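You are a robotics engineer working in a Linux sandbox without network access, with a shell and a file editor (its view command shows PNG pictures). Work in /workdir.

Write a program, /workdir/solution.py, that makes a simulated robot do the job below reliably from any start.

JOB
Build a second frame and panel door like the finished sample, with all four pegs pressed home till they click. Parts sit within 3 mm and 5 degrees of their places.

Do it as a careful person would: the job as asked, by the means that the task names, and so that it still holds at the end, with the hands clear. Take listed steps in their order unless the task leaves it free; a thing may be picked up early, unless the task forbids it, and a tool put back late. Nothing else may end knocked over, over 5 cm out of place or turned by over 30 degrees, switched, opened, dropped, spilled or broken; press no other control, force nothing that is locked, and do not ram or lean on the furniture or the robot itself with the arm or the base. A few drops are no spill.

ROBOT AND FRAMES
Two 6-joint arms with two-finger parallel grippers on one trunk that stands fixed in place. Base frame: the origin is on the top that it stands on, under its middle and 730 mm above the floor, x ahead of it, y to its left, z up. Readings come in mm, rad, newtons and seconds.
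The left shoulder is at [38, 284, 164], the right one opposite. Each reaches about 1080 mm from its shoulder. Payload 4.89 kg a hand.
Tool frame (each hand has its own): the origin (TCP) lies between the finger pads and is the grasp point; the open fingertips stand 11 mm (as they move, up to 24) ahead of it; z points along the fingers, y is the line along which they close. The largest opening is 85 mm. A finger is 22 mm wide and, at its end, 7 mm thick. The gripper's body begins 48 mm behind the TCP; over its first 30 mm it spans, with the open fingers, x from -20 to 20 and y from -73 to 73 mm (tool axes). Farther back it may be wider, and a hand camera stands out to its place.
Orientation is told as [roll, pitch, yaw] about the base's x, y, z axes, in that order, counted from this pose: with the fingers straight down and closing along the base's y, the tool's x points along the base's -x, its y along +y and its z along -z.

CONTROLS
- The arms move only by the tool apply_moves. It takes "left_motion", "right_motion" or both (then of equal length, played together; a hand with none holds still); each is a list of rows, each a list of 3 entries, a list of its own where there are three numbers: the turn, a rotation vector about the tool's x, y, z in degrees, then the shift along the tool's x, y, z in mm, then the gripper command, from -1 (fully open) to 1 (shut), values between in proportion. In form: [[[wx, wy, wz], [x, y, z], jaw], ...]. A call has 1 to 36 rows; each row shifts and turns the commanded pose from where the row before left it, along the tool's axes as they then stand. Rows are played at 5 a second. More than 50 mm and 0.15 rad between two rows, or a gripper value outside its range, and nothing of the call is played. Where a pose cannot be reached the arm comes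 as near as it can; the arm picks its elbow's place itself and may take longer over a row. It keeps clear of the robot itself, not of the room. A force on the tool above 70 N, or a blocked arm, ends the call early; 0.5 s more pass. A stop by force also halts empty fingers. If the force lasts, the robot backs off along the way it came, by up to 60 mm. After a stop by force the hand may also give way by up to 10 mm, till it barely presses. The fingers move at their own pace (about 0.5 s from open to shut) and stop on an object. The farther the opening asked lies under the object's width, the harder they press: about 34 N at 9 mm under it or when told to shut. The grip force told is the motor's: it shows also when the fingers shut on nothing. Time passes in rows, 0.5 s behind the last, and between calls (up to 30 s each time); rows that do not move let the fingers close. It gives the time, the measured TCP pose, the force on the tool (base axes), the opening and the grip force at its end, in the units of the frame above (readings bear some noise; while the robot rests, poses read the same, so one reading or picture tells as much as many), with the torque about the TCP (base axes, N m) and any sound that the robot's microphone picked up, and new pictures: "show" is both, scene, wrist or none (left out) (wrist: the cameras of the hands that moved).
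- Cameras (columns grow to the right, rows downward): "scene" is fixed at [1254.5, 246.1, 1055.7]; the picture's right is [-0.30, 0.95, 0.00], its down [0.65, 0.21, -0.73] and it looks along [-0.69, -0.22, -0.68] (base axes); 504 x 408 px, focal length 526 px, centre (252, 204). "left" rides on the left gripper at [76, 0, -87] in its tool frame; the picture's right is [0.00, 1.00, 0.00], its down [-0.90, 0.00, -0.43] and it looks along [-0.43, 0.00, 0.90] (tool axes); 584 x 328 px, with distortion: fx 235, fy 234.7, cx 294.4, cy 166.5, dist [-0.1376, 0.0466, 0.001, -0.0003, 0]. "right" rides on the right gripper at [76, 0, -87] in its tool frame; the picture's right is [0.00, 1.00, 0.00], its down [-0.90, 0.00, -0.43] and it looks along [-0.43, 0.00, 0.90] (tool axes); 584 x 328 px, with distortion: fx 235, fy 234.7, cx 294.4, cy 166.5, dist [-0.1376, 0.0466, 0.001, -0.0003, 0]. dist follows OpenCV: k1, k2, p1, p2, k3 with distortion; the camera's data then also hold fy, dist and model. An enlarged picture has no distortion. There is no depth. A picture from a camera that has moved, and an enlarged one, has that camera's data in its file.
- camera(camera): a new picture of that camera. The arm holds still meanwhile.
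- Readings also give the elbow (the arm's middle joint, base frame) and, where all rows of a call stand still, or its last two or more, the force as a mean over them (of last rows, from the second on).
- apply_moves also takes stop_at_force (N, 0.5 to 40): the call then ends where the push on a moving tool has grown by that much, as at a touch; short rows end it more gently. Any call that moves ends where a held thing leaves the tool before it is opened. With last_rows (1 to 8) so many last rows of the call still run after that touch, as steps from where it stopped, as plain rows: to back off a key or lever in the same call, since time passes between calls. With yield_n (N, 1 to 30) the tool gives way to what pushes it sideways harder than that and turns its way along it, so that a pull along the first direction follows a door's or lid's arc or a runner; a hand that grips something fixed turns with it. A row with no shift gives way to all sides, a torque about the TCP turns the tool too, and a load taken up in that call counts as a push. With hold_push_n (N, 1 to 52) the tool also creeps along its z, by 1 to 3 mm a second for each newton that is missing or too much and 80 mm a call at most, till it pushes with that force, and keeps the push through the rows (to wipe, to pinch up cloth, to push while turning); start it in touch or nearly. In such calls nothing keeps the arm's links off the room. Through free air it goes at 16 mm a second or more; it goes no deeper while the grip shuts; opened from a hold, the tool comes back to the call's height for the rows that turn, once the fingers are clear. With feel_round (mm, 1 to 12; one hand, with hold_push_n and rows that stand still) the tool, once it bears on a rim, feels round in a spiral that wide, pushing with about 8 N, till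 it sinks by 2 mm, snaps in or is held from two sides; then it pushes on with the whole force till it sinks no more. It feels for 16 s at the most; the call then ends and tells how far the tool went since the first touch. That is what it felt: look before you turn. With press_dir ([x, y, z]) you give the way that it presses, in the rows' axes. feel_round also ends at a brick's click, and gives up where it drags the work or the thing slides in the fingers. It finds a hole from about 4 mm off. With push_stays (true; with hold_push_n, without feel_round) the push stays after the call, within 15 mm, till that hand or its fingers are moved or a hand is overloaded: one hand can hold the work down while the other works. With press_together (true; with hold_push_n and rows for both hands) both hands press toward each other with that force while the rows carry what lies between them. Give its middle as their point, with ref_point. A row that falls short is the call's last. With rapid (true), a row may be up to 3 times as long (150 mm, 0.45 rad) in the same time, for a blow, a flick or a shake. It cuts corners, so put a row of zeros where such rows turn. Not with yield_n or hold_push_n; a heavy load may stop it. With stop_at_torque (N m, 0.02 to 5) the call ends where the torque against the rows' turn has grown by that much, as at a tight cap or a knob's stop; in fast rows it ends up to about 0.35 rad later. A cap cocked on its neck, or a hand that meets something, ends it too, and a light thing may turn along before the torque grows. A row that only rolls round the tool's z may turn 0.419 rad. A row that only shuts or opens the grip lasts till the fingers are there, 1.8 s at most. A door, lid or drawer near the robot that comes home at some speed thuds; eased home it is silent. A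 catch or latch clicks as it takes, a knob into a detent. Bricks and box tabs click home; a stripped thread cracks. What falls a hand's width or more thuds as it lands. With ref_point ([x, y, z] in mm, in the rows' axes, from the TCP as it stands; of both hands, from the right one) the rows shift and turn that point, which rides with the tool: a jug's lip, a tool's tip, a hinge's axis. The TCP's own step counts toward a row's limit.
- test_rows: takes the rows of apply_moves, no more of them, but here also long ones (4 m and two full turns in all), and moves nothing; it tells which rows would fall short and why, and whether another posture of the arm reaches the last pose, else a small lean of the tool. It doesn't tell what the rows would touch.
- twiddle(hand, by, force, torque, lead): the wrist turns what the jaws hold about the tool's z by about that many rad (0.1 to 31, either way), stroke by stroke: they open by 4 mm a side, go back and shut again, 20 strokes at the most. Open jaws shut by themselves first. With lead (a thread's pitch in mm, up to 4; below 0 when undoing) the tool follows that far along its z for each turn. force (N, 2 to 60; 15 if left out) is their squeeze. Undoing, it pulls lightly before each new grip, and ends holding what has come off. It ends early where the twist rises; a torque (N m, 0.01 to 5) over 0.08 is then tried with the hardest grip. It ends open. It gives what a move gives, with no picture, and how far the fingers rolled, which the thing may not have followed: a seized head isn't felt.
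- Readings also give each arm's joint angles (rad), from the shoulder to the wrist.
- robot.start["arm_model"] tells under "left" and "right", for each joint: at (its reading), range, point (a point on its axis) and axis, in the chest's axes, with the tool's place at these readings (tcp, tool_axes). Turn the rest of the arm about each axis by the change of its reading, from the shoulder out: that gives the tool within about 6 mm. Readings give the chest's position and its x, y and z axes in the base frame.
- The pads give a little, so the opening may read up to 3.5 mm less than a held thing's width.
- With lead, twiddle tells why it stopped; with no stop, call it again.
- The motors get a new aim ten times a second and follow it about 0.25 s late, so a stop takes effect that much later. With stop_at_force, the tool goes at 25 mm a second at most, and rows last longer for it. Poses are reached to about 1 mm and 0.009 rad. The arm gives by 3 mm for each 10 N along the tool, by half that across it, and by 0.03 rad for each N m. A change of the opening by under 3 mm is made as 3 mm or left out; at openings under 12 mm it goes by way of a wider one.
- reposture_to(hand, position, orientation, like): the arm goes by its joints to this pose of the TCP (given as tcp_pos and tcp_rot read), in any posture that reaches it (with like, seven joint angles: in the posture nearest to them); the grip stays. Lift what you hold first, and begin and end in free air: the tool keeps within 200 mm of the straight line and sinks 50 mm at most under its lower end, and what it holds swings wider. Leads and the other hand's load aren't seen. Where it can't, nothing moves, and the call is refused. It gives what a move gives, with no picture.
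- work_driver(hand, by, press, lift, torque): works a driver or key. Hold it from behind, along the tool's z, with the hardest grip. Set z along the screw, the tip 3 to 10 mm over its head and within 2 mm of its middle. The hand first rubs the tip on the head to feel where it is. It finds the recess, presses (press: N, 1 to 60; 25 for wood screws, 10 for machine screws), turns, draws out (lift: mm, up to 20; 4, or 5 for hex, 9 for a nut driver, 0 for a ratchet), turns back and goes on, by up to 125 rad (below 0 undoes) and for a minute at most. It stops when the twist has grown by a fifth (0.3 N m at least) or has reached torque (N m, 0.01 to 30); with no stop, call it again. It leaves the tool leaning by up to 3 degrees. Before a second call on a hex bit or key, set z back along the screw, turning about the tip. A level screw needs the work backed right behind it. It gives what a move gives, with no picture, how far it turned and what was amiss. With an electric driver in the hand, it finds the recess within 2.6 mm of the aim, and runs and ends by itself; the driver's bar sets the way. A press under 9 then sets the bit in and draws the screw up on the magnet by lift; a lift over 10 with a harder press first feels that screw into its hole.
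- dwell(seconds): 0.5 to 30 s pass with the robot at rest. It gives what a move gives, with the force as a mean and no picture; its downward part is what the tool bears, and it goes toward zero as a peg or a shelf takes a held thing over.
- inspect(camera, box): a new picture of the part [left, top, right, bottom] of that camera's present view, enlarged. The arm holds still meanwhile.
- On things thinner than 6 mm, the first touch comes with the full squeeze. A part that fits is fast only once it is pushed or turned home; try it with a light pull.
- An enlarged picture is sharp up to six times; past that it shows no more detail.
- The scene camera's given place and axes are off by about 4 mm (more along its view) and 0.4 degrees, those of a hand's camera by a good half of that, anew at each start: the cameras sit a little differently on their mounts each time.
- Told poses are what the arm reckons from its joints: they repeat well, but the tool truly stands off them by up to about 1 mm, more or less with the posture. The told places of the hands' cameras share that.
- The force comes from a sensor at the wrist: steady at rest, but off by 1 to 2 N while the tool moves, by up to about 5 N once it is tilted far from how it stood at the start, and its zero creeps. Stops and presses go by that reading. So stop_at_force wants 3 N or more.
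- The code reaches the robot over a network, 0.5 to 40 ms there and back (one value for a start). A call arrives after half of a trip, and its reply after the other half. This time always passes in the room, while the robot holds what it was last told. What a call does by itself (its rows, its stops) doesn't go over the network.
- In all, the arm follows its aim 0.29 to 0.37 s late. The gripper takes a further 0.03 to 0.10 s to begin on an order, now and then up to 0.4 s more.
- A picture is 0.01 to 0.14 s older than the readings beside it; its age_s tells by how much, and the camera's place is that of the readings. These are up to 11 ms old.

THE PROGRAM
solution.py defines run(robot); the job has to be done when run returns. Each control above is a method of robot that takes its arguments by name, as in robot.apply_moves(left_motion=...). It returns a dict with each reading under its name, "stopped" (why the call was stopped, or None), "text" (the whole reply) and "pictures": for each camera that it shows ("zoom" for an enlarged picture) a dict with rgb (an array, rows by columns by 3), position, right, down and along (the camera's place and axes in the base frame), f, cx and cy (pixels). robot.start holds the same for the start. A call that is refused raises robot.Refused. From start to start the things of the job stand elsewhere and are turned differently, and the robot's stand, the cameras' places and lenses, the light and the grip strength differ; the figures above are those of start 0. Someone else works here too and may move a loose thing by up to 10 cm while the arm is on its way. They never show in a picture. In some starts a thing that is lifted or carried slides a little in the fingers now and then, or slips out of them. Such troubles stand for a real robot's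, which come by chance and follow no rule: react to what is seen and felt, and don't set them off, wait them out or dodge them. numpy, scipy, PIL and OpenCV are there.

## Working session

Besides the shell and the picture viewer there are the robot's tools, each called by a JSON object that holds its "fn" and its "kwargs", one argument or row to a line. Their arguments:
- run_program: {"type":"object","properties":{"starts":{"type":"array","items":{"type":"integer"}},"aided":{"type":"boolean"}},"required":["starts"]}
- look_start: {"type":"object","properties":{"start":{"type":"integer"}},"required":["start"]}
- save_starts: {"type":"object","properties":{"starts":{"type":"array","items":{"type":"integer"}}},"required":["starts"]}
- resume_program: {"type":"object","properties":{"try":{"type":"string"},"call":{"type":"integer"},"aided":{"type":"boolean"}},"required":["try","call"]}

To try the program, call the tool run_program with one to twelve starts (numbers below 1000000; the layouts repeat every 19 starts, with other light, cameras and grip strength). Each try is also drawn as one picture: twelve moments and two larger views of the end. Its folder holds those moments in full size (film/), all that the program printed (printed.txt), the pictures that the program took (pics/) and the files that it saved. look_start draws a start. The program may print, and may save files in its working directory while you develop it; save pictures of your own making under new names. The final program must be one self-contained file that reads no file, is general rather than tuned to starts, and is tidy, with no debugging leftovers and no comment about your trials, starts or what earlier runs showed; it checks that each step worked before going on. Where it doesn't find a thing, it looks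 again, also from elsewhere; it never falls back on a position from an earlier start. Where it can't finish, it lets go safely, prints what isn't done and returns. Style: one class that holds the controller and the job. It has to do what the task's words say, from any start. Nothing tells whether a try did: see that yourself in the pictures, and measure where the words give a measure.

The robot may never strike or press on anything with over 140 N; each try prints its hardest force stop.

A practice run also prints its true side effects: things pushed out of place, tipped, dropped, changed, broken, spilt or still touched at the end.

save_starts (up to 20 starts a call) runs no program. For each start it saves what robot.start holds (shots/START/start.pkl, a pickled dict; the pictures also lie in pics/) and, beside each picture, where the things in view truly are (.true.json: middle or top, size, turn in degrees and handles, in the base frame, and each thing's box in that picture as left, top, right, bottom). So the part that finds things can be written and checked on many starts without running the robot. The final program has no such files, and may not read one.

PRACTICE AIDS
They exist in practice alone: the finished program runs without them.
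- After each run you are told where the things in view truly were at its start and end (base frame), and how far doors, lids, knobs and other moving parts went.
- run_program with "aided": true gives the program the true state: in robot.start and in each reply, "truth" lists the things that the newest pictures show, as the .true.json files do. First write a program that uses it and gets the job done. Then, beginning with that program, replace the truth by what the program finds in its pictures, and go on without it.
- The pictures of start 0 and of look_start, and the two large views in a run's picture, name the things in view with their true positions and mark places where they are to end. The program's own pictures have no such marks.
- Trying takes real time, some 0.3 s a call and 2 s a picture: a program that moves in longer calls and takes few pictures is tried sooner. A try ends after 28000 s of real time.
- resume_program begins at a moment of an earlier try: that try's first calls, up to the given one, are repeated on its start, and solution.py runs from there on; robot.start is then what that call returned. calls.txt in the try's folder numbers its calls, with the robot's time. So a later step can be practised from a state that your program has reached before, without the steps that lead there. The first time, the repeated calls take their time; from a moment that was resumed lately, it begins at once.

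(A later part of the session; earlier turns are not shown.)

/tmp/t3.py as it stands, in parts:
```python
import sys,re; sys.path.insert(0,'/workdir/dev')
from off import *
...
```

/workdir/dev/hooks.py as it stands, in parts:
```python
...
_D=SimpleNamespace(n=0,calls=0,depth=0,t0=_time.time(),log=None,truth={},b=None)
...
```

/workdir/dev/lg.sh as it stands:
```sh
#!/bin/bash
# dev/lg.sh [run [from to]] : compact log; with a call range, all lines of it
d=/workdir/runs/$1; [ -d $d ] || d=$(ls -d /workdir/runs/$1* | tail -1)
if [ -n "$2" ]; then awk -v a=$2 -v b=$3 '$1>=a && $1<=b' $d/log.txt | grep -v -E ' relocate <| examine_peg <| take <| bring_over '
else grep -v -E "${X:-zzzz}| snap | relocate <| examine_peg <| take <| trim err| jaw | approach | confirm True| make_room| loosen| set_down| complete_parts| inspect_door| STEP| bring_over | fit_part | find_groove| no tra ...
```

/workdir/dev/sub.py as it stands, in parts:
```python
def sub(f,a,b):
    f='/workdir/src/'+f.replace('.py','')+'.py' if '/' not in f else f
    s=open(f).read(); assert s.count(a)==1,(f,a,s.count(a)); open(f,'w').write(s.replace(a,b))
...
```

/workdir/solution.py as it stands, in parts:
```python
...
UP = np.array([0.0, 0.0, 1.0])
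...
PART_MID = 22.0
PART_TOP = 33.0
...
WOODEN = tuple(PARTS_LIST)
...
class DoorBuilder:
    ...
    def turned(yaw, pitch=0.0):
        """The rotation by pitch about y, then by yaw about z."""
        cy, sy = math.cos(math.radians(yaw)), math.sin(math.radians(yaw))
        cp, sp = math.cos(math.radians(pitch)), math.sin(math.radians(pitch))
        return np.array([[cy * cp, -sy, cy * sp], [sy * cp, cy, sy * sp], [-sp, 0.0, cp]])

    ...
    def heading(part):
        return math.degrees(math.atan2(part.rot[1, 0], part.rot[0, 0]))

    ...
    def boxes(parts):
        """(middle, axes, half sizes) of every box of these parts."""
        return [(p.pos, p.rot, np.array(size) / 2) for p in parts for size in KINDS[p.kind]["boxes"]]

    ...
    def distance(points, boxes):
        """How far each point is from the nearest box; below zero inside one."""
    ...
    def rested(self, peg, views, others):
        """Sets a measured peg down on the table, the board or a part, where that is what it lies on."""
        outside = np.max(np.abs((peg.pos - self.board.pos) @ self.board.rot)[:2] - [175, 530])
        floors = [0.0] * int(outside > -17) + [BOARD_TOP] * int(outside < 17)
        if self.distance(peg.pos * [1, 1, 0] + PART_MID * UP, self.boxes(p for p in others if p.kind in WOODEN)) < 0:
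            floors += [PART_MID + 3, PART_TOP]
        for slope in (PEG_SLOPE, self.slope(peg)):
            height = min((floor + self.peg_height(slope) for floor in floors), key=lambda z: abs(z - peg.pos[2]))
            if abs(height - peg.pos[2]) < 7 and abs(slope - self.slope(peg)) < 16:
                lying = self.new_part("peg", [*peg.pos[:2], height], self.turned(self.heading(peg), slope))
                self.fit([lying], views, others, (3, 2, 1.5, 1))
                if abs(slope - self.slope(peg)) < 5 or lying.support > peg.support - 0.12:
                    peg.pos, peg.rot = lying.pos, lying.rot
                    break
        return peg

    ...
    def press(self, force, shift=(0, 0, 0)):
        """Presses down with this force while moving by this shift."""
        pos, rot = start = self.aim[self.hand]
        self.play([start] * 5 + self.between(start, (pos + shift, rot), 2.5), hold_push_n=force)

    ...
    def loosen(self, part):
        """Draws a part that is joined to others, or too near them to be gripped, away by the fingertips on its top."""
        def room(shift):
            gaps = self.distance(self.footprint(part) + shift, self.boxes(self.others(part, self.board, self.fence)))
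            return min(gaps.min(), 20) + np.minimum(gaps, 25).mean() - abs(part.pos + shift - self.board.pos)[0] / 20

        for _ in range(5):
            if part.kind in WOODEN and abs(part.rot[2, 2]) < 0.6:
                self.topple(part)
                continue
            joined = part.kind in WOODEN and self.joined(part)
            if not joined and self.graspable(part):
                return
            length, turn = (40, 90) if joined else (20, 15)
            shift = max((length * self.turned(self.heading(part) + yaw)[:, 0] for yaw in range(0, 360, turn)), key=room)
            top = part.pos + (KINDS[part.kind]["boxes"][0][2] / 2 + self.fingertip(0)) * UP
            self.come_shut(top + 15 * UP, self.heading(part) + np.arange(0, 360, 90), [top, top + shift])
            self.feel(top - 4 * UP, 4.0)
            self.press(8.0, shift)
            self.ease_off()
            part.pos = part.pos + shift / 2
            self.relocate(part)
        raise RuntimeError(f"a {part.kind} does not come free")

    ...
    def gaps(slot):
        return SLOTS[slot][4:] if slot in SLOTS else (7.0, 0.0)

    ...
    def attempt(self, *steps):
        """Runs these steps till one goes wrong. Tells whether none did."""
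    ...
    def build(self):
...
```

View /workdir/runs/044_start2/film.png

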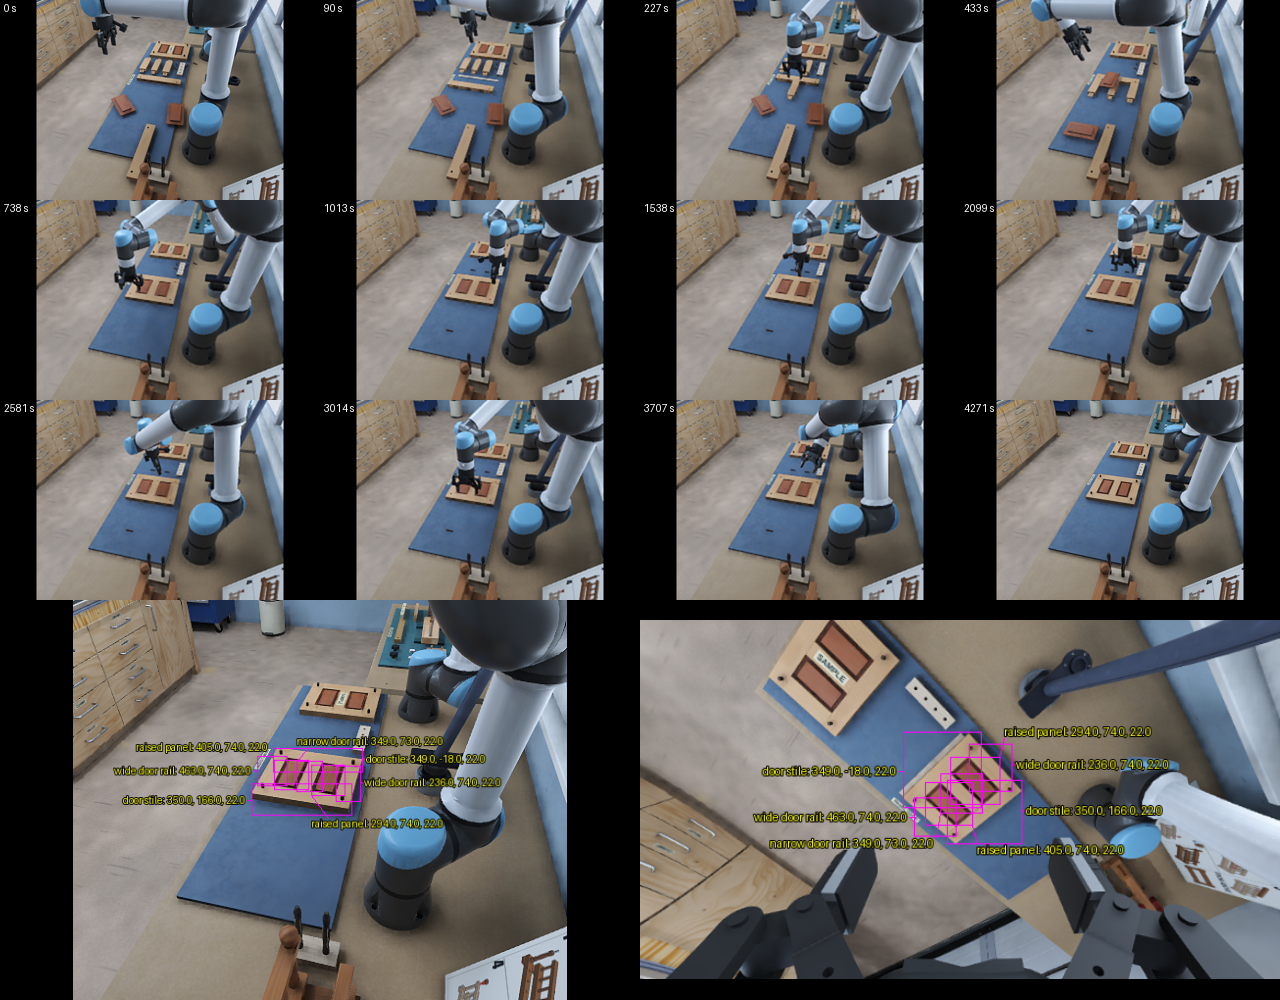

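```bash
cd /workdir && X='examined|relocated|robot: \[\] 8.0| 4 STOP' W=170 dev/lg.sh 044_start2 2>/dev/null | sed -n '28,140p'; grep -n 'examined <peg 3[0-2].\.. 1[01]' runs/044_start2/log.txt | tail -3
```

```text
1234 !! a peg does not come free
1253 carry <peg 311.4 11.1 37.8 y-2.6 t3.0 s0.74> (<peg 318.1 -192.0 16.3 y180.0 t3.0>)
1256 confirm False <peg 311.4 11.1 37.8 y-2.6 t3.0 s0.42> d[-0.6 -0.9 8.8] y-95
1262 !! there is no way to take a peg
1294 carry <peg 318.9 11.1 37.8 y179.9 t3.0 s0.59> (<peg 318.1 -192.0 16.3 y180.0 t3.0>)
1312 !! there is no way to take a peg
1357 carry <peg 324.6 12.1 27.9 y-110.0 t-82.2 s0.58> (<peg 323.1 -192.0 26.0 y180.0 t-45.0>)
1362 confirm False <peg 324.6 12.1 27.9 y-110.0 t-82.2 s0.47> d[8.6 0.1 -1.1] y-94
1368 !! there is no way to take a peg
1387 carry <peg 312.1 9.6 37.8 y-5.3 t3.0 s0.82> (<peg 318.1 -192.0 16.3 y180.0 t3.0>)
1405 !! there is no way to take a peg
1441 feel [312.9 11.0 56.2] 4 ok [0.3 0.2 1.2] F [-0.4 -0.4 2.6]
1476 !! a peg does not come free
1476 !! the way into the door cannot be cleared
1476 survey
1502 <sample 348.2 -406.5 y0.1> 
1502 <block 234.7 -171.4 20.0 y-90.5 s0.72> 
1502 <stile 356.4 166.3 y179.9 s1.00> d[1.4 0.3 0.0] y-90
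1502 <stile 357.0 -16.8 y-0.0 s0.96> d[3.0 1.2 0.0] y90
1502 <wide rail 469.7 73.8 y90.1 s1.00> d[1.7 -0.2 0.0] y90
1502 <wide rail 243.4 74.3 y-89.9 s0.99> d[2.4 -0.7 0.0] y-90
1502 <panel 301.1 74.7 y-89.8 s1.00> d[2.1 0.7 -0.0] y90
1502 <board 358.2 -2.0 5.5 y-0.0> 
1502 <fence 359.6 -48.6 13.5 y0.2 s0.61> 
1502 <narrow rail 356.4 74.1 y-89.8 s1.00> d[1.4 0.1 0.0] y90
1502 <panel 411.3 74.4 y90.2 s0.93> d[0.3 0.4 -0.0] y90
1502 <peg 414.1 -126.1 15.8 y-179.4 t3.0 s0.84> d[1.1 0.9 0.8] y104
1502 <peg 317.5 -126.0 20.4 y-2.8 t-18.2 s0.77> d[1.5 1.0 5.4] y103
1502 <peg 388.6 399.1 15.8 y180.0 t3.0 s0.92> d[75.6 389.1 -13.2] y-91
1502 <peg 318.4 9.6 37.8 y-179.6 t3.0 s0.52> d[5.4 -0.4 8.8] y-91
1505 door first :<stile 354.6 -16.8 y-0.0 s0.96>d[0.6 1.2 0.0] y90 middle:[-0.6 1.2] near r:[-0.5 1.0] far ra:[-0.8 1.1] far pa:[0.2 0.8] near p:[-0.2 0.5] second:[1.9 1.
1505 shove <stile 355.7 167.3 y179.6 s1.00> second stile 0.00 14.00
1510 feel [355.7 194.6 38.4] 14 ok [-2.5 4.1 -0.1] F [-0.7 11.2 -0.2]
1512 shove <stile 355.7 166.2 y179.6 s1.00> second stile -90.00 10.00
1517 feel [265.7 194.7 38.4] 10 STOP [-1.6 4.3 -0.6] F [0.3 0.7 -0.1]
1519 shove <stile 355.7 166.2 y179.6 s1.00> second stile 90.00 10.00
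1524 feel [445.7 194.6 38.4] 10 STOP [-0.7 3.9 -0.1] F [0.5 0.9 -0.3]
1597 !! a peg does not come free
1668 !! a peg does not come free
1687 carry <peg 307.3 10.0 29.8 y1.9 t3.0 s0.80> (<peg 318.1 -192.0 16.3 y180.0 t3.0>)
1695 feel [308.9 0.5 51.0] 5 STOP [-0.0 0.1 4.6] F [2.4 -1.0 2.4]
1702 !! there is no way to take a peg
1734 carry <peg 306.2 11.1 37.8 y-2.0 t3.0 s0.82> (<peg 318.1 -192.0 16.3 y180.0 t3.0>)
1752 !! there is no way to take a peg
1758 carry <peg 306.6 10.6 29.8 y-2.0 t3.0 s0.84> (<peg 318.1 -192.0 16.3 y180.0 t3.0>)
1767 feel [307.7 5.2 52.6] 5 STOP [-0.4 0.2 4.7] F [1.8 -0.3 2.2]
1783 feel [306.8 6.3 52.6] 5 STOP [-0.5 -0.4 4.4] F [1.5 -0.2 2.2]
1799 feel [306.4 14.8 52.6] 5 STOP [0.3 1.1 4.0] F [0.2 0.5 -1.2]
1815 feel [305.9 16.8 52.6] 5 STOP [-0.1 -0.5 3.9] F [-0.5 0.6 -0.9]
1831 feel [307.9 5.0 52.6] 5 STOP [0.1 0.4 4.8] F [1.9 -0.1 1.4]
1838 !! a peg could not be gripped
1844 carry <peg 307.0 10.8 29.8 y-1.5 t3.0 s0.81> (<peg 318.1 -192.0 16.3 y180.0 t3.0>)
1853 feel [307.3 5.1 52.6] 5 STOP [0.1 -0.5 4.4] F [1.3 0.3 2.0]
1869 feel [307.6 5.3 52.6] 5 STOP [0.3 -0.3 4.6] F [1.7 -0.3 2.7]
1885 feel [307.3 4.9 52.6] 5 STOP [0.3 -0.2 4.4] F [1.9 -0.5 2.0]
1901 feel [306.6 14.9 52.6] 5 STOP [-0.0 0.8 4.1] F [0.1 0.9 -1.0]
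1917 feel [307.7 5.8 52.6] 5 STOP [-0.1 -0.5 4.5] F [1.4 -0.3 2.7]
1924 !! a peg could not be gripped
1943 carry <peg 306.8 10.9 29.8 y-178.8 t3.0 s0.86> (<peg 318.1 -192.0 16.3 y180.0 t3.0>)
1944 obstructed right hand would fall short: row 19 (row 19: the arm would meet the robot's body; short by 11.0 mm and 0.0 rad; no clear posture reaches the last pose fro
1945 obstructed right hand would fall short: row 21 (row 21: the arm would meet the robot's body; short by 11.0 mm and 0.0 rad; no clear posture reaches the last pose fro
1946 obstructed right hand would fall short: row 21 (row 21: the arm would meet the robot's body; short by 11.0 mm and 0.0 rad; no clear posture reaches the last pose fro
1947 obstructed right hand would fall short: row 20 (row 20: the arm would meet the robot's body; short by 11.0 mm and 0.0 rad; no clear posture reaches the last pose fro
1948 obstructed right hand would fall short: row 22 (row 22: the arm would meet the robot's body; short by 11.0 mm and 0.0 rad; no clear posture reaches the last pose fro
1949 obstructed right hand would fall short: row 22 (row 22: the arm would meet the robot's body; short by 11.0 mm and 0.0 rad; no clear posture reaches the last pose fro
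1956 confirm False <peg 306.8 10.9 29.8 y-178.8 t3.0 s0.86> d[0.8 -0.1 0.8] y-92
1972 feel [307.1 4.7 52.6] 5 STOP [-0.0 0.3 3.7] F [0.2 -0.8 0.7]
1988 feel [306.9 16.1 52.6] 5 STOP [-0.1 0.5 4.1] F [0.6 0.4 0.0]
2000 confirm False <peg 305.9 10.5 29.8 y179.7 t3.0 s0.84> d[-0.1 -0.5 0.8] y-92
2016 feel [307.0 4.8 52.6] 5 STOP [0.4 -0.1 3.4] F [0.2 -0.8 1.1]
2023 !! a peg could not be gripped
2046 feel [306.4 10.4 55.9] 4 ok [-0.0 -0.4 1.2] F [-0.2 -0.9 2.0]
2055 carry <peg 318.1 8.9 37.8 y-6.1 t3.0 s0.76> (<peg 318.1 -192.0 16.3 y180.0 t3.0>)
2073 !! there is no way to take a peg
2097 robot: ['stopped in row 9 (left hand): the force on the tool passed i'] 8.0 57.3
2144 !! a peg does not come free
2150 carry <peg 313.7 9.6 37.8 y-174.8 t3.0 s0.86> (<peg 318.1 -192.0 16.3 y180.0 t3.0>)
2168 !! there is no way to take a peg
2239 !! a peg does not come free
2284 carry <peg 312.9 9.9 37.8 y-2.6 t3.0 s0.86> (<peg 318.1 -192.0 16.3 y180.0 t3.0>)
2300 !! there is no way to take a peg
2319 carry <peg 311.8 9.3 37.8 y-3.4 t3.0 s0.88> (<peg 318.1 -192.0 16.3 y180.0 t3.0>)
2342 confirm False <peg 311.8 9.0 37.8 y-3.9 t3.0 s0.45> d[-0.2 -1.0 8.8] y-91
2349 !! there is no way to take a peg
2355 carry <peg 310.2 10.1 37.8 y-3.1 t3.0 s0.88> (<peg 318.1 -192.0 16.3 y180.0 t3.0>)
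2373 !! there is no way to take a peg
2392 carry <peg 309.8 9.0 39.3 y-0.2 t-5.1 s0.87> (<peg 318.1 -192.0 17.8 y180.0 t-5.1>)
2410 !! there is no way to take a peg
2442 carry <peg 308.7 9.4 37.8 y-5.3 t3.0 s0.87> (<peg 318.1 -192.0 16.3 y180.0 t3.0>)
2460 !! there is no way to take a peg
2460 !! the way into the door cannot be cleared
2460 survey
2486 <sample 348.2 -406.5 y0.1> 
2486 <block 234.7 -171.4 20.0 y-90.5 s0.72> 
2486 <stile 355.7 166.2 y179.6 s1.00> d[3.7 -1.8 0.0] y-90
2486 <stile 354.6 -16.8 y-0.0 s0.96> d[1.6 1.2 0.0] y90
2486 <wide rail 468.5 73.8 y89.5 s1.00> d[2.5 -1.2 0.0] y90
2486 <wide rail 241.7 74.3 y-90.3 s1.00> d[2.7 -1.7 0.0] y-90
2486 <panel 299.4 74.5 y-90.3 s1.00> d[2.4 0.5 -0.0] y90
2486 <board 358.2 -2.0 5.5 y-0.0> 
2486 <fence 359.6 -48.6 13.5 y0.2 s0.61> 
2486 <narrow rail 355.5 74.1 y-90.3 s1.00> d[2.5 -1.9 0.0] y90
2486 <panel 410.9 74.9 y89.9 s1.00> d[1.9 -1.1 -0.0] y91
2486 <peg 317.6 -125.9 20.5 y-1.2 t-18.8 s0.75> d[1.6 1.1 5.5] y103
2486 <peg 413.9 -126.1 15.8 y-179.1 t3.0 s0.81> d[0.9 0.9 0.8] y104
2486 <peg 388.5 399.3 15.8 y179.6 t3.0 s0.93> d[78.5 389.3 -13.2] y-91
2486 <peg 317.0 9.5 37.8 y-176.1 t3.0 s0.51> d[7.0 -0.5 8.8] y-91
2489 door first :<stile 353.3 -17.1 y-0.0 s0.96>d[0.3 0.9 0.0] y90 middle:[0.6 0.4] near r:[3.0 0.5] far ra:[-0.0 0.9] far pa:[1.5 1.1] near p:[-0.2 1.0] second:[3.5 1.7]
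2489 shove <stile 352.9 168.6 y179.6 s1.00> second stile 0.00 14.00
2494 feel [352.9 194.2 38.4] 14 STOP [1.2 4.3 0.1] F [0.6 1.8 -0.3]
2496 shove <stile 352.9 165.9 y179.6 s1.00> second stile -90.00 10.00
2501 feel [262.9 194.3 38.4] 10 STOP [-0.5 4.2 0.5] F [0.6 0.5 -0.3]
2503 shove <stile 352.9 165.9 y179.6 s1.00> second stile 90.00 10.00
1797:3023  3299      examined <peg 304.6 10.9 29.8 y179.8 t3.0 s0.83> d[-0.4 0.9 0.8] y-92
1828:3058  3338              examined <peg 300.4 10.7 29.8 y0.9 t3.0 s0.63> d[0.4 -0.3 0.8] y-92
1854:3090  3368              examined <peg 300.6 11.1 37.8 y-2.9 t3.0 s0.80> d[-1.4 0.1 8.8] y-92
```

```bash
cd /workdir && W=170 dev/lg.sh 044_start2 3020 3130 | cut -c1-170 | grep -v -E 'snap' | head -70; grep -E '!!' runs/044_start2/log.txt | tail -8 | cut -c1-150; ls runs/044_start2 | grep -E '^v' | sed -n '1p;$p'; du -sh runs/044_start2
```

```text
3023 examined <peg 304.6 10.9 29.8 y179.8 t3.0 s0.83> d[-0.4 0.9 0.8] y-92
3023 loosen <peg 304.6 10.9 29.8 y179.8 t3.0 s0.83>
3023 carry <peg 304.6 10.9 29.8 y179.8 t3.0 s0.83> (<peg 318.1 -192.0 16.3 y180.0 t3.0>)
3025 approach <plan left g[-1.2 -4.2 22.8] w33 wide40 rel45 c33.3> [304.7 15.1 97.6] R(-90.2,-35.0)
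3026 confirm True <peg 304.6 10.9 29.8 y179.8 t3.0 s0.83> d[-0.4 0.9 0.8] y-92
3028 confirm True <peg 304.6 10.9 29.8 y179.8 t3.0 s0.83> d[-0.4 0.9 0.8] y-92
3031 trim err [0.2 0.9 -0.1] 0.09
3032 feel [304.7 15.1 52.6] 5 STOP [-0.1 0.9 3.9] F [1.3 0.9 -0.3]
3039 examined <peg 303.8 9.2 37.8 y-4.9 t3.0 s0.82> d[-1.2 -0.8 8.8] y-92
3039 relocated <peg 303.8 9.2 37.8 y-4.9 t3.0 s0.82> d[-1.2 -0.8 8.8] y-92
3041 approach <plan left g[-1.0 -6.0 19.6] w33 wide45 rel45 c5.0> [303.3 3.2 102.4] R(-94.9,0.0)
3042 confirm True <peg 304.3 10.6 37.8 y-5.6 t3.0 s0.74> d[-0.7 0.6 8.8] y-92
3044 confirm True <peg 304.5 11.2 37.8 y-5.2 t3.0 s0.67> d[-0.5 1.2 8.8] y-92
3047 trim err [0.2 -0.6 -0.1] 0.47
3048 feel [304.0 5.2 57.4] 5 ok [0.1 -0.5 -0.3] F [0.9 -0.2 -0.9]
3049 jaw 34.50 34.4 F [0.9, -0.2, -0.9]
3050 jaw 21.00 21.2 F [0.7, -0.2, -0.8]
3051 jaw 45.00 45.1 F [0.8, -0.2, -0.6]
3058 examined <peg 300.4 10.7 29.8 y0.9 t3.0 s0.63> d[0.4 -0.3 0.8] y-92
3058 relocated <peg 300.4 10.7 29.8 y0.9 t3.0 s0.63> d[0.4 -0.3 0.8] y-92
3061 approach <plan left g[-1.1 9.7 21.2] w33 wide45 rel45 c14.3> [300.3 20.4 96.0] R(90.9,48.0)
3062 confirm True <peg 299.4 11.7 29.8 y-3.2 t3.0 s0.90> d[-0.6 0.7 0.8] y-92
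3064 confirm True <peg 299.7 11.7 29.8 y-3.9 t3.0 s0.82> d[-0.3 0.7 0.8] y-92
3066 trim err [-0.1 0.1 0.3] 0.20
3067 feel [300.4 21.4 51.0] 5 STOP [0.2 0.2 4.0] F [1.3 0.9 0.5]
3074 examined <peg 299.8 11.3 29.8 y178.7 t3.0 s0.84> d[-0.2 0.3 0.8] y-92
3074 relocated <peg 299.8 11.3 29.8 y178.7 t3.0 s0.84> d[-0.2 0.3 0.8] y-92
3076 approach <plan left g[-1.2 -4.2 22.8] w33 wide45 rel45 c18.6> [299.9 15.4 97.6] R(88.7,35.0)
3077 confirm True <peg 299.9 11.7 29.8 y-178.0 t3.0 s0.81> d[-0.1 0.7 0.8] y-92
3079 confirm True <peg 299.6 12.1 29.8 y-177.3 t3.0 s0.72> d[-0.4 1.1 0.8] y-92
3082 trim err [0.1 -0.5 -0.1] 0.15
3083 feel [299.4 16.3 52.6] 5 STOP [0.6 0.0 3.4] F [1.2 0.5 -0.9]
3090 examined <peg 300.6 11.1 37.8 y-2.9 t3.0 s0.80> d[-1.4 0.1 8.8] y-92
3090 relocated <peg 300.6 11.1 37.8 y-2.9 t3.0 s0.80> d[-1.4 0.1 8.8] y-92
3092 approach <plan left g[-1.0 -6.0 19.6] w33 wide45 rel45 c4.7> [300.3 5.1 102.4] R(87.1,-0.0)
3093 confirm True <peg 300.5 10.4 37.8 y1.0 t3.0 s0.55> d[-1.5 -0.6 8.8] y-92
3095 confirm True <peg 300.3 10.0 37.8 y-0.8 t3.0 s0.58> d[-1.7 -1.0 8.8] y-92
3098 trim err [-0.2 -0.1 -0.2] 0.37
3099 feel [300.2 4.0 57.4] 5 ok [-0.5 -0.3 0.1] F [0.4 0.2 -0.8]
3100 jaw 34.50 34.4 F [0.5, 0.3, -1.0]
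3101 jaw 21.00 21.2 F [0.5, 0.0, -0.7]
3102 jaw 45.00 45.1 F [0.6, 0.1, -1.1]
3109 examined <peg 298.0 11.1 29.8 y-3.4 t3.0 s0.79> d[0.0 0.1 0.8] y-91
3109 relocated <peg 298.0 11.1 29.8 y-3.4 t3.0 s0.79> d[0.0 0.1 0.8] y-91
3109 !! a peg could not be gripped
3109 put_aside <peg 298.0 11.1 29.8 y-3.4 t3.0 s0.79> (([359.1 72.9 13.5] R(0.2,180.0) [136.0 113.5 60.0]) ([359.1 72.9 13.5] R(0.2,180.0) [136.0 113.5 60.0]))
3115 examined <peg 298.1 11.4 29.8 y176.6 t3.0 s0.78> d[0.1 0.4 0.8] y-91
3115 loosen <peg 298.1 11.4 29.8 y176.6 t3.0 s0.78>
3115 carry <peg 298.1 11.4 29.8 y176.6 t3.0 s0.78> (<peg 318.1 -192.0 16.3 y180.0 t3.0>)
3117 approach <plan left g[-0.7 -5.7 22.9] w33 wide45 rel45 c18.6> [297.9 17.1 97.6] R(-88.4,-35.0)
3118 confirm True <peg 298.1 11.4 29.8 y176.6 t3.0 s0.78> d[0.1 0.4 0.8] y-91
3120 confirm False <peg 298.1 11.4 29.8 y176.6 t3.0 s0.78> d[0.1 0.4 0.8] y-91
3127 examined <peg 298.4 9.7 29.8 y-179.9 t3.0 s0.81> d[0.4 -1.3 0.8] y-91
3127 relocated <peg 298.4 9.7 29.8 y-179.9 t3.0 s0.81> d[0.4 -1.3 0.8] y-91
3129 approach <plan left g[-1.2 4.2 22.8] w33 wide45 rel45 c12.9> [298.4 5.6 97.6] R(-89.9,35.0)
3130 confirm True <peg 298.8 9.9 29.8 y177.1 t3.0 s0.81> d[0.8 -1.1 0.8] y-91
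2732  3005          !! a peg could not be gripped
2756  3025            !! there is no way to take a peg
2842  3110          !! a peg could not be gripped
2874  3150            !! there is no way to take a peg
2948  3223          !! a peg could not be gripped
3017  3293          !! a peg could not be gripped
3109  3383          !! a peg could not be gripped
3295  3583        !! a move was stopped: stopped in row 5 (right hand): the held thing left the tool; the commanded pose is now the measured one
v001.pkl
v563.pkl
266M	runs/044_start2
```

```bash
cd /workdir && W=170 dev/lg.sh 044_start2 3130 3200 | cut -c1-150 | grep -v -E 'snap|confirm|trim' | head -24; cat dev/mk.sh dev/mks.sh dev/sub.py; cat dev/hooks.py | head -80
```

```text
3136 feel [298.7 5.4 52.6] 5 ok [-0.4 0.1 -0.3] F [1.0 -0.1 -0.5]
3137 jaw 34.50 34.4 F [1.3, -0.4, 0.1]
3138 jaw 21.00 32.3 F [1.2, -0.6, 1.1]
3141 set_down <plan left g[-1.2 4.2 22.8] w33 wide45 rel45 c12.9> <peg 318.1 -192.0 16.3 y180.0 t3.0> 9.00
3143 feel [318.1 -196.1 39.4] 5 ok [0.9 -0.3 -0.5] F [0.7 -0.2 1.0]
3144 jaw 45.00 44.7 F [1.3, -0.2, -0.6]
3146 stand_peg (first stile 0)
3152 examined <peg 413.8 -126.0 15.8 y-179.6 t3.0 s1.00> d[0.8 1.0 0.8] y104
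3154 approach <plan left g[-23.2 0.0 17.8] w10 wide22 rel22 c0.6> [436.0 -125.8 95.0] R(0.4,57.0)
3161 feel [438.7 -125.9 34.7] 5 ok [-1.0 -0.2 -0.3] F [2.0 2.2 0.1]
3162 jaw 0.00 10.1 F [2.0, 2.1, 0.2]
3167 load slid 2.10
3167 insert_peg <plan left g[-24.3 0.8 17.5] w10 wide22 rel22 c0.6> (first stile 0)
3172 feel [226.0 5.5 63.8] 4 STOP [-0.2 0.1 12.5] F [1.4 0.0 -0.5]
3176 feel [225.1 7.0 63.8] 4 ok [0.1 0.2 0.1] F [1.2 0.1 -0.6]
3177 jaw 22.00 22.1 F [1.4, -0.3, -0.8]
3179 press_peg
3183 feel [235.8 -9.9 64.9] 5 STOP [-0.5 -0.5 6.3] F [0.8 0.3 0.0]
3185 inspect_door
3188 door first :<stile 349.0 -18.0 y0.2 s0.99>d[0.0 -0.0 0.0] y90 middle:[1.6 4.1] near r:[4.5 4.6] far ra:[0.4 3.7] far pa:[1.0 3.7] near p:[2.9 3.1
3188 === STEP, state saved
3188 shove <stile 351.9 167.5 y179.6 s1.00> second stile 0.00 14.00
3192 feel [351.8 207.6 38.4] 5 ok [-0.3 0.1 -0.4] F [0.7 -0.2 -1.0]
3193 feel [351.8 194.0 38.4] 14 STOP [-1.1 4.5 -0.6] F [0.5 1.4 -1.2]
#!/bin/bash
# dev/mk.sh [state.pkl] : builds solution.py with the dev hooks
cd /workdir
cat src/*.py dev/hooks.py > solution.py
if [ -n "$1" ]; then python3 - "$1" >> solution.py <<'P'
import sys,base64,re
f=sys.argv[1]; print('STATE=(%d,%r)'%(int(re.findall(r'state(\d+)',f)[0]),base64.b64encode(open(f,'rb').read())))
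P
sed -i 's/^        self.hand = "left"$/        if not hasattr(self,"resumed"): self.hand = "left"; self.use("right")/; /^        self.use("right")$/d; s/lost, setbacks = True, 0/lost, setbacks = not hasattr(self,"resumed"), 0/' solution.py
fi
python3 -m py_compile solution.py
#!/bin/bash
# dev/mks.sh PWOOD PPEG MAXDROPS WOODONLY [state]
cd /workdir; dev/mk.sh $5; echo "PWOOD,PPEG,MAXDROPS,WOODONLY=$1,$2,$3,$4" >> solution.py; cat dev/stress.py >> solution.py; python3 -m py_compile solution.py
def sub(f,a,b):
    f='/workdir/src/'+f.replace('.py','')+'.py' if '/' not in f else f
    s=open(f).read(); assert s.count(a)==1,(f,a,s.count(a)); open(f,'w').write(s.replace(a,b))
def between(f,a,b,new):
    f='/workdir/src/'+f+'.py'; s=open(f).read(); i=s.index(a); j=s.index(b,i) if b else len(s); open(f,'w').write(s[:i]+new+s[j:])


# ---------------------------------------------------------------- DEV HOOKS
import pickle as _pk, time as _time, traceback as _tb, io as _io, base64 as _b64, os as _os
_D=SimpleNamespace(n=0,calls=0,depth=0,t0=_time.time(),log=None,truth={},b=None)
def _log(*a):
    if _D.log is None: _D.log=open('log.txt','w')
    print('%4d %5.0f'%(_D.calls,_time.time()-_D.t0),'  '*_D.depth,*a,file=_D.log,flush=True)
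def _f(x):
    if isinstance(x,SimpleNamespace):
        if hasattr(x,'kind'):
            tl=math.degrees(math.acos(max(-1,min(1,x.rot[2,2]))))
            return '<%s %.1f %.1f %.1f y%.1f%s s%.2f>'%(x.kind,*x.pos,DoorBuilder.heading(x),' t%.1f'%(DoorBuilder.slope(x) if x.kind=='peg' else tl) if tl>.3 else '',x.support)
        if hasattr(x,'grasp'): return '<plan %s g%s w%s wide%s rel%s c%.1f>'%(x.hand,_f(x.grasp.pos),x.grasp.width,x.wide,x.release,x.cost)
        if hasattr(x,'told_eye'): return '<v%d f%.0f>'%(getattr(x,'n',-1),x.f)
        return '<ns>'
    if isinstance(x,np.ndarray):
        if x.shape==(3,3): return 'R(%.1f,%.1f)'%(math.degrees(math.atan2(-x[0,1],x[1,1])),math.degrees(math.atan2(x[2,0],-x[2,2])))
        return '['+' '.join('%.1f'%v for v in x)+']' if x.ndim==1 and len(x)<7 else 'A%s'%(x.shape,)
    if isinstance(x,float): return '%.2f'%x
    if isinstance(x,(list,tuple)): return '('+' '.join(_f(v) for v in x[:5])+')'
    if callable(x): return 'fn'
    return str(x)
def _wrap(name,pre=True,post=None):
    fn=getattr(DoorBuilder,name)
    def w(self,*a,**k):
        if pre: _log(name,*map(_f,a),*['%s=%s'%(q,_f(v)) for q,v in k.items()])
        _D.depth+=1
        try: r=fn(self,*a,**k)
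        except RuntimeError as e:
            if not getattr(e,'seen',0): e.seen=1; _log('!!',e)
            raise
        finally: _D.depth-=1
        if post: post(self,r,*a,**k)
        return r
    setattr(DoorBuilder,name,w)
def _state(self,name):
    d={k:v for k,v in self.__dict__.items() if k not in('robot','edge_tables','reply')}
    _pk.dump(d,open(name,'wb'))
def _snap(self,r,*a,**k):
    _D.n+=1; r.n=_D.n
    _pk.dump(dict(pic=dict(_D.pic,rgb=cv2.imencode('.png',_D.pic['rgb'])[1]),hand=self.hand,pose=self.pose(self.hand),opening=self.opening(),things=self.things,mount=self.mount,balance=self.balance,truth=_D.pt),open('v%03d.pkl'%_D.n,'wb'))
    _log('snap',_D.n,self.hand,'eye',_f(r.eye),'f%.0f'%r.f)
def _feel(self,r,*a,**k):
    h=self.hand; _log('feel',_f(a[0]),int(a[1]),'ok' if r else 'STOP',_f(self.pose(h)[0]-a[0]),'F',_f(np.array(self.reply[h+'_wrist_force'])))
def _truth(p):
    nm={'stile':'stile','wide rail':'wide','narrow rail':'narrow','panel':'raised','peg':'dark peg'}.get(p.kind,'?')
    c=[t for t in _D.pt or [] if nm in t['name']]
    if not c: return ''
    t=min(c,key=lambda t:np.linalg.norm(t['centre']-p.pos)); return 'd%s y%d'%(_f(p.pos-t['centre']),t['yaw'])+(' t%d'%t['tilt'] if t['tilt'] not in(0,86) else '')
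for _n in 'follow_door topple loosen unfit set_down complete_parts check_door calibrate search_pegs relocate take bring_over carry put_aside make_room clear_pegs slide shove fit_part stand_peg shift_peg insert_peg press_peg let_go park inspect_door'.split(): _wrap(_n)
_wrap('snap',False,_snap); _wrap('feel',False,_feel)
_wrap('survey',True,lambda s,r:[_log(' ',_f(t),_truth(t)) for t in s.things])
_wrap('calibrate',False,lambda s,r,*a:_log('mount',s.hand,np.round(s.mount[s.hand][:3],2),np.round(np.degrees(s.mount[s.hand][3:]),3)))
_wrap('approach',False,lambda s,r,*a:_log('approach',_f(r),*map(_f,s.aim[s.hand])))
_wrap('confirm',False,lambda s,r,p:_log('confirm',r,_f(p),_truth(p)))
_wrap('examine_peg',True,lambda s,r,p,*a:_log('examined',_f(p),_truth(p)))
_wrap('relocate',False,lambda s,r,p:_log('relocated',_f(p),_truth(p)))
_wrap('find_groove',True,lambda s,r,p:_log('groove',p.sided,_f(p),_truth(p)))
_wrap('groove_contrast',False,lambda s,r,*a:_log('contrast',_f(r)))
_wrap('check_load',False,lambda s,r,p:_log('load slid',_f(float(r)),*([_f(p.grasp.pos),_f(p.grasp.rot)] if r>3 else [])))
_wrap('set_jaw',False,lambda s,r,w:_log('jaw',_f(float(w)),s.opening(),'F',s.reply[s.hand+'_wrist_force']))
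_wrap('trim',False,lambda s,r,p,R:_log('trim err',_f(s.pose(s.hand)[0]-p),_f(s.angle_between(s.pose(s.hand)[1],R))))
_wrap('inspect_door',False,lambda s,r:_log('door',*['%s:%s'%(k[:6],_f(np.array(s.misfit(p,k))) if k!='first stile' else _f(p)+_truth(p)) for k,p in s.door.items()]))
_wrap('misfit',False,lambda s,r,p,k:_tb.extract_stack()[-3].name=='fit_part' and _log('misfit',k,_f(np.array(r))))
_wrap('unobstructed',False,lambda s,r,p:r or _log('obstructed',_D.text[:300]))
_wrap('travel',False,lambda s,r,h,p,R,**k:r or _log('no travel',h,_f(p),_f(R)))
_wrap('tenon_offsets',False,lambda s,r:_log('tenons',_f(r)))
_wrap('find_near',False,lambda s,r,*a:_log('near',_f(r),r and _truth(r)))
_wrap('choose',False,lambda s,r,*a:_log('choose',_f(r)))
_ns=DoorBuilder.next_step
def _next(self):
    _state(self,'state%04d.pkl'%_D.calls); _log('=== STEP, state saved')
    return _ns(self)
DoorBuilder.next_step=_next
class _Spy:
    def __init__(s,r): s.r=r; s.start=r.start; s.Refused=r.Refused
    def __getattr__(s,name):
        def call(**k):
            r=getattr(s.r,name)(**k); _D.calls+=1; _D.text=r['text']
```

```bash
cd /workdir && rm -f runs/044_start2/v[1-5]*.pkl && cat > /tmp/e14.py <<'E'
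import sys; sys.path.insert(0,'/workdir/dev')
from sub import *
sub('20_vision','''        if self.distance(peg.pos * [1, 1, 0] + PART_MID * UP, self.boxes(p for p in others if p.kind in WOODEN)) < 0:
            floors += [PART_MID + 3, PART_TOP]
''','''        axis = peg.pos * [1, 1, 0] + np.outer(np.linspace(-13, 13, 9), self.turned(self.heading(peg))[:, 0])
        wood = self.boxes(thing for thing in others if thing.kind in WOODEN)
        floors += [top for top in (PART_TOP, PART_MID + 3) if self.distance(axis + (top - 2) * UP, wood).min() < 0][:1]
''')
sub('50_handle','''            self.press(8.0, shift)
''','''            self.press(3.0 if part.kind == "peg" else 8.0, shift)
''')
E
python3 /tmp/e14.py
python3 - <<'E'
s=open('/workdir/dev/hooks.py').read()
if 'MAXCALLS' not in s:
    s=s.replace("            r=getattr(s.r,name)(**k); _D.calls+=1;","            if _D.calls>globals().get('MAXCALLS',1e9): raise KeyError('max calls')\n            r=getattr(s.r,name)(**k); _D.calls+=1;")
    open('/workdir/dev/hooks.py','w').write(s)
E
ls runs/044_start2/state* | head; dev/mk.sh runs/043_start2/state0779.pkl; cat >> solution.py <<'E'
MAXCALLS=1080
def _main(b):
    b.attempt(b.survey,b.inspect_door)
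    b.build()
E
python3 -m py_compile solution.py; cat /tmp/t3.py | head -40
```

```text
runs/044_start2/state0809.pkl
runs/044_start2/state1505.pkl
runs/044_start2/state2489.pkl
runs/044_start2/state3188.pkl
runs/044_start2/state3255.pkl
runs/044_start2/state3325.pkl
runs/044_start2/state3448.pkl
import sys,re; sys.path.insert(0,'/workdir/dev')
from off import *
from types import SimpleNamespace
for run in sys.argv[1:]:
    L=open(f'/workdir/runs/{run}/log.txt').read(); L=L[L.index('=== DROPPED'):]
    vs=[int(x) for x in re.findall(r'snap (\d+)',L)]
    st=loads(run); b=st; b.edge_tables={}
    def lv(n):
        th=b.things; _,v=loadv(run,n,b); b.things=th; return v
    b.things=b.others(*b.loose('peg'))
    sw=[lv(n) for n in vs[:8]]; t0=time.time(); b.add_pegs(sw); n1=len(b.loose('peg')); t1=time.time()-t0
    keep=b.things
    b.things=b.others(*b.loose('peg')); v=lv(vs[8]); b.add_pegs([v]); n2=len(b.loose('peg'))
    b.things=keep; b.add_pegs([v])
    print(run,'sweep',n1,'%.0fs'%t1,'door view',n2)
    for k,m in enumerate(re.findall(r'TRUE PEG \[(.*?)\] (\S+) (\S+)',L)):
        c=np.array(eval(m[0])); views=[lv(n) for n in vs[9+2*k:11+2*k]]
        p=min(b.loose('peg'),key=lambda p:np.linalg.norm(p.pos-c)); d0=(p.pos-c).round(1)
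        f=b.match_peg(p,views)
        if f: p.pos,p.rot=f.pos,f.rot
        b.hand='left'; pl=next(b.plans(p,[p],b.peg_grasps(p)),None)
        print('  ',c,'tilt',m[2],'first',d0,'close',f and ((f.pos-c).round(1),round(b.slope(f)),round(f.support,2)),'dyaw',f and round((b.heading(f)-float(m[1])-90+180)%360-180),pl and (pl.grasp.width,round(pl.cost,1)))
```

```bash
cd /workdir && timeout 560 python3 /tmp/t3.py 043_start2 043_start5 043_start13 043_start7
```

```text
043_start2 sweep 4 9s door view 4
   [391. 120.  37.] tilt 84 first [ 0.9 -0.6  0.8] close (array([0.6, 0.1, 0.8]), 3, np.float64(0.95)) dyaw -179 (10, np.float64(0.4))
   [314.  10.  29.] tilt 86 first [ 0.1 -0.2  0.8] close (array([-0.3,  1.1,  0.8]), 3, np.float64(0.83)) dyaw -179 None
   [271.  96.  37.] tilt 87 first [ 1.1 -0.1  0.8] close (array([0.6, 1.2, 0.8]), 3, np.float64(1.0)) dyaw -12 (10, np.float64(0.7))
   [414.  17.  37.] tilt 89 first [-0.2  0.6  0.8] close (array([-0.2,  0.9,  0.8]), 3, np.float64(0.99)) dyaw -3 (10, np.float64(0.6))
043_start5 sweep 4 7s door view 4
   [278. 109.  37.] tilt 86 first [-0.5  0.1  0.8] close (array([0.8, 1. , 0.8]), 3, np.float64(1.0)) dyaw 4 (10, np.float64(1.0))
   [413.  73.  37.] tilt 86 first [-0.3  0.1  0.8] close (array([1. , 0.9, 0.8]), 3, np.float64(0.98)) dyaw -162 (10, np.float64(0.9))
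   [429.  96.  37.] tilt 88 first [1.1 0.5 0.8] close (array([1.5, 1. , 0.8]), 3, np.float64(0.89)) dyaw -10 (33, np.float64(3.4))
   [337.  25.  37.] tilt 86 first [0.3 0.9 0.8] close (array([0.4, 1.3, 0.8]), 3, np.float64(0.94)) dyaw -176 (10, np.float64(0.7))
043_start13 sweep 4 8s door view 4
   [289.  58.  37.] tilt 86 first [-0.  -0.7  0.8] close (array([-0.3, -0.3,  0.8]), 3, np.float64(1.0)) dyaw 179 (10, np.float64(0.4))
   [377. 109.  37.] tilt 90 first [-0.8 -1.1  0.8] close (array([-0.8, -0.9,  0.8]), 3, np.float64(0.96)) dyaw 180 (10, np.float64(0.4))
   [383.  41.  37.] tilt 84 first [ 0.6 -0.6  0.8] close (array([-0.3, -0.9,  0.8]), 3, np.float64(0.98)) dyaw 179 (10, np.float64(0.6))
   [262.  90.  32.] tilt 76 first [ 0.4 -0.5 -1.6] close (array([-0.7, -0.3, -2.2]), 3, np.float64(0.89)) dyaw 154 (33, np.float64(14.6))
043_start7 sweep 4 6s door view 4
   [277. -47.  37.] tilt 85 first [-0.4 -0.   0.8] close (array([ 0.7, -1.3,  0.8]), 3, np.float64(0.89)) dyaw -177 (10, np.float64(0.7))
   [405. -71.  37.] tilt 86 first [ 0.4 -0.1  0.8] close (array([ 0.1, -0.8,  0.8]), 3, np.float64(0.9)) dyaw -172 (10, np.float64(0.7))
   [427.  38.  37.] tilt 87 first [0.3 0.3 0.8] close (array([ 0.4, -0.9,  0.8]), 3, np.float64(0.99)) dyaw 1 (10, np.float64(0.7))
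   [269.   3.  37.] tilt 88 first [-1.8 -0.3  0.8] close (array([-0.1, -0.4,  0.8]), 3, np.float64(0.98)) dyaw -180 (10, np.float64(0.5))
```

{"fn": "resume_program", "kwargs": {
  "try": "043_start2",
  "call": 779,
  "aided": true
}}

```text
start 2: the program ran to its end; ended at 1286 s after 302 calls; force stops 0; side effects: none; picture: runs/045_start2/film.png
truly, at the start (base frame, mm): door stile middle [295.0, 488.0, 22.0], turned 0.0 degrees; narrow door rail middle [402.0, -172.0, 22.0], turned 90.0 degrees; wide door rail middle [480.0, -172.0, 22.0], turned 90.0 degrees; wide door rail middle [324.0, -172.0, 22.0], turned -90.0 degrees; raised panel middle [482.0, 241.0, 22.0], turned 133.0 degrees; raised panel middle [195.0, 243.0, 22.0], turned 96.0 degrees; door stile middle [348.0, -18.0, 22.0], turned 90.0 degrees; finished sample door middle [348.0, -408.0, 29.0], turned 90.0 degrees; panel door parts board middle [360.0, 0.0, 8.0], turned 90.0 degrees; peg block middle [232.0, -172.0, 20.0], turned 90.0 degrees
truly, at the end (base frame, mm): door stile middle [356.0, 165.0, 22.0], turned -90.0 degrees; narrow door rail middle [356.0, 73.0, 22.0], turned 90.0 degrees; wide door rail middle [470.0, 73.0, 22.0], turned 90.0 degrees; wide door rail middle [242.0, 74.0, 22.0], turned -90.0 degrees; raised panel middle [411.0, 74.0, 22.0], turned 90.0 degrees; raised panel middle [300.0, 74.0, 22.0], turned 90.0 degrees; dark peg middle [487.0, -122.0, 15.0], turned -91.0 degrees; dark peg middle [313.0, 11.0, 29.0], turned -94.0 degrees; dark peg middle [318.0, -127.0, 15.0], turned 104.0 degrees; dark peg middle [411.0, -126.0, 15.0], turned 99.0 degrees; door stile middle [356.0, -18.0, 22.0], turned 90.0 degrees; panel door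 parts board middle [360.0, 0.0, 8.0], turned 90.0 degrees; peg block middle [233.0, -166.0, 20.0], turned 89.0 degrees
                                                                ~~~~~~~~~~~^^^^^^^^^^^^^^^^^^^^^^^^^^^^
  File "solution.py", line 2116, in w
    try: r=fn(self,*a,**k)
           ~~^^^^^^^^^^^^^
  File "solution.py", line 905, in travel
    if None not in legs and self.unobstructed(legs + list(then)):
                            ~~~~~~~~~~~~~~~~~^^^^^^^^^^^^^^^^^^^
  File "solution.py", line 2116, in w
    try: r=fn(self,*a,**k)
           ~~^^^^^^^^^^^^^
  File "solution.py", line 814, in unobstructed
    return "fall short" not in self.robot.test_rows(**{f"{self.hand}_motion": rows})["text"]
                               ~~~~~~~~~~~~~~~~~~~~^^^^^^^^^^^^^^^^^^^^^^^^^^^^^^^^^
  File "solution.py", line 2167, in call
    if _D.calls>globals().get('MAXCALLS',1e9): raise KeyError('max calls')
                                               ^^^^^^^^^^^^^^^^^^^^^^^^^^^
KeyError: 'max calls'

real 391 s, calls 1081, pics 58
```

```bash
cd /workdir; W=120 dev/lg.sh 045_start2 880 1081 | grep -E 'relocated|robot|!!|carry' | head -40
```

```text
892 robot: [] 3.0 56.1
900 relocated <peg 313.9 11.1 29.8 y178.1 t3.0 s0.98> d[0.9 1.1 0.8] y-93
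905 robot: [] 3.0 56.1
913 relocated <peg 313.8 11.0 29.8 y178.4 t3.0 s0.96> d[0.8 1.0 0.8] y-93
918 robot: [] 3.0 56.3
926 relocated <peg 314.0 10.9 29.8 y178.5 t3.0 s0.86> d[1.0 -0.1 0.8] y-93
931 robot: [] 3.0 56.1
939 relocated <peg 313.6 10.8 29.8 y178.7 t3.0 s0.87> d[0.6 -0.2 0.8] y-93
944 robot: [] 3.0 56.0
952 relocated <peg 313.4 11.0 31.0 y176.8 t8.6 s0.92> d[0.4 -0.0 2.0] y-93
952 !! a peg does not come free
963 robot: [] 3.0 56.1
971 relocated <peg 313.1 11.3 29.8 y178.6 t3.0 s0.94> d[0.1 0.3 0.8] y-92
976 robot: [] 3.0 55.9
984 relocated <peg 313.3 11.2 29.8 y178.5 t3.0 s0.93> d[0.3 0.2 0.8] y-93
989 robot: [] 3.0 56.2
997 relocated <peg 313.0 10.9 31.0 y176.8 t9.1 s0.93> d[-0.0 -0.1 2.0] y-93
1002 robot: [] 3.0 57.8
1010 relocated <peg 314.8 11.0 29.8 y177.7 t3.0 s0.95> d[0.8 -0.0 0.8] y-93
1015 robot: [] 3.0 56.1
1023 relocated <peg 313.9 11.2 29.8 y177.4 t3.0 s0.94> d[0.9 0.2 0.8] y-94
1023 !! a peg does not come free
1034 robot: [] 3.0 56.2
1042 relocated <peg 313.6 11.3 29.8 y177.1 t3.0 s0.93> d[0.6 0.3 0.8] y-94
1047 robot: [] 3.0 56.1
1055 relocated <peg 313.7 11.0 29.8 y177.1 t3.0 s0.95> d[0.7 -0.0 0.8] y-94
1060 robot: [] 3.0 56.0
1068 relocated <peg 313.4 11.0 29.8 y176.9 t3.0 s0.94> d[0.4 0.0 0.8] y-94
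1073 robot: [] 3.0 56.1
1081 relocated <peg 313.5 11.1 29.8 y177.0 t3.0 s0.93> d[0.5 0.1 0.8] y-94
```

```bash
cd /workdir && rm -f runs/045_start2/v*.pkl && cat > /tmp/e15.py <<'E'
import sys; sys.path.insert(0,'/workdir/dev')
from sub import *
sub('50_handle','''            self.press(3.0 if part.kind == "peg" else 8.0, shift)
''','''            self.press(8.0, shift)
''')
sub('50_handle','''            return min(gaps.min(), 20) + np.minimum(gaps, 25).mean() - abs(part.pos + shift - self.board.pos)[0] / 20
''','''            outward = max(abs(part.pos + shift - self.board.pos)[0] - 80, 0)
            return min(gaps.min(), 20) + np.minimum(gaps, 25).mean() - outward / 15
''')
E
python3 /tmp/e15.py; dev/mk.sh runs/043_start2/state0779.pkl; cat >> solution.py <<'E'
MAXCALLS=1200
def _main(b):
    b.attempt(b.survey,b.inspect_door)
    b.build()
E
python3 -m py_compile solution.py
```

```text
(no output)
```

{"fn": "resume_program", "kwargs": {
  "try": "043_start2",
  "call": 779,
  "aided": true
}}

```text
start 2: the program ran to its end; ended at 1461 s after 422 calls; force stops 0; side effects: none; picture: runs/046_start2/film.png
truly, at the start (base frame, mm): door stile middle [295.0, 488.0, 22.0], turned 0.0 degrees; narrow door rail middle [402.0, -172.0, 22.0], turned 90.0 degrees; wide door rail middle [480.0, -172.0, 22.0], turned 90.0 degrees; wide door rail middle [324.0, -172.0, 22.0], turned -90.0 degrees; raised panel middle [482.0, 241.0, 22.0], turned 133.0 degrees; raised panel middle [195.0, 243.0, 22.0], turned 96.0 degrees; door stile middle [348.0, -18.0, 22.0], turned 90.0 degrees; finished sample door middle [348.0, -408.0, 29.0], turned 90.0 degrees; panel door parts board middle [360.0, 0.0, 8.0], turned 90.0 degrees; peg block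 middle [232.0, -172.0, 20.0], turned 90.0 degrees
truly, at the end (base frame, mm): door stile middle [355.0, 166.0, 22.0], turned -90.0 degrees; narrow door rail middle [355.0, 74.0, 22.0], turned 90.0 degrees; wide door rail middle [468.0, 74.0, 22.0], turned 89.0 degrees; wide door rail middle [241.0, 74.0, 22.0], turned -90.0 degrees; raised panel middle [410.0, 74.0, 22.0], turned 90.0 degrees; raised panel middle [299.0, 75.0, 22.0], turned 90.0 degrees; dark peg middle [489.0, -121.0, 15.0], turned -91.0 degrees; dark peg middle [308.0, 11.0, 29.0], turned -92.0 degrees; dark peg middle [318.0, -128.0, 15.0], turned 104.0 degrees; dark peg middle [413.0, -127.0, 15.0], turned 103.0 degrees; door stile middle [354.0, -18.0, 22.0], turned 90.0 degrees; panel door parts board middle [360.0, 0.0, 8.0], turned 90.0 degrees; peg block middle [233.0, -166.0, 20.0], turned 89.0 degrees; finished sample door middle [348.0, -408.0, 29.0], turned 90.0 degrees
     ~~^^^^^^^^^^^^^
  File "solution.py", line 1449, in take
    if not self.confirm(part) or np.abs(self.extent([part]) - self.extent([before])).max() > 4:
           ~~~~~~~~~~~~^^^^^^
  File "solution.py", line 2117, in w
    try: r=fn(self,*a,**k)
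           ~~^^^^^^^^^^^^^
  File "solution.py", line 1233, in confirm
    views = [self.snap(self.extent([part]), 16.0)]
             ~~~~~~~~~^^^^^^^^^^^^^^^^^^^^^^^^^^^
  File "solution.py", line 2117, in w
    try: r=fn(self,*a,**k)
           ~~^^^^^^^^^^^^^
  File "solution.py", line 951, in snap
    picture = self.robot.inspect(camera=hand, box=box)["pictures"]["zoom"]
              ~~~~~~~~~~~~~~~~~~^^^^^^^^^^^^^^^^^^^^^^
  File "solution.py", line 2168, in call
    if _D.calls>globals().get('MAXCALLS',1e9): raise KeyError('max calls')
                                               ^^^^^^^^^^^^^^^^^^^^^^^^^^^
KeyError: 'max calls'

real 576 s, calls 1201, pics 79
```

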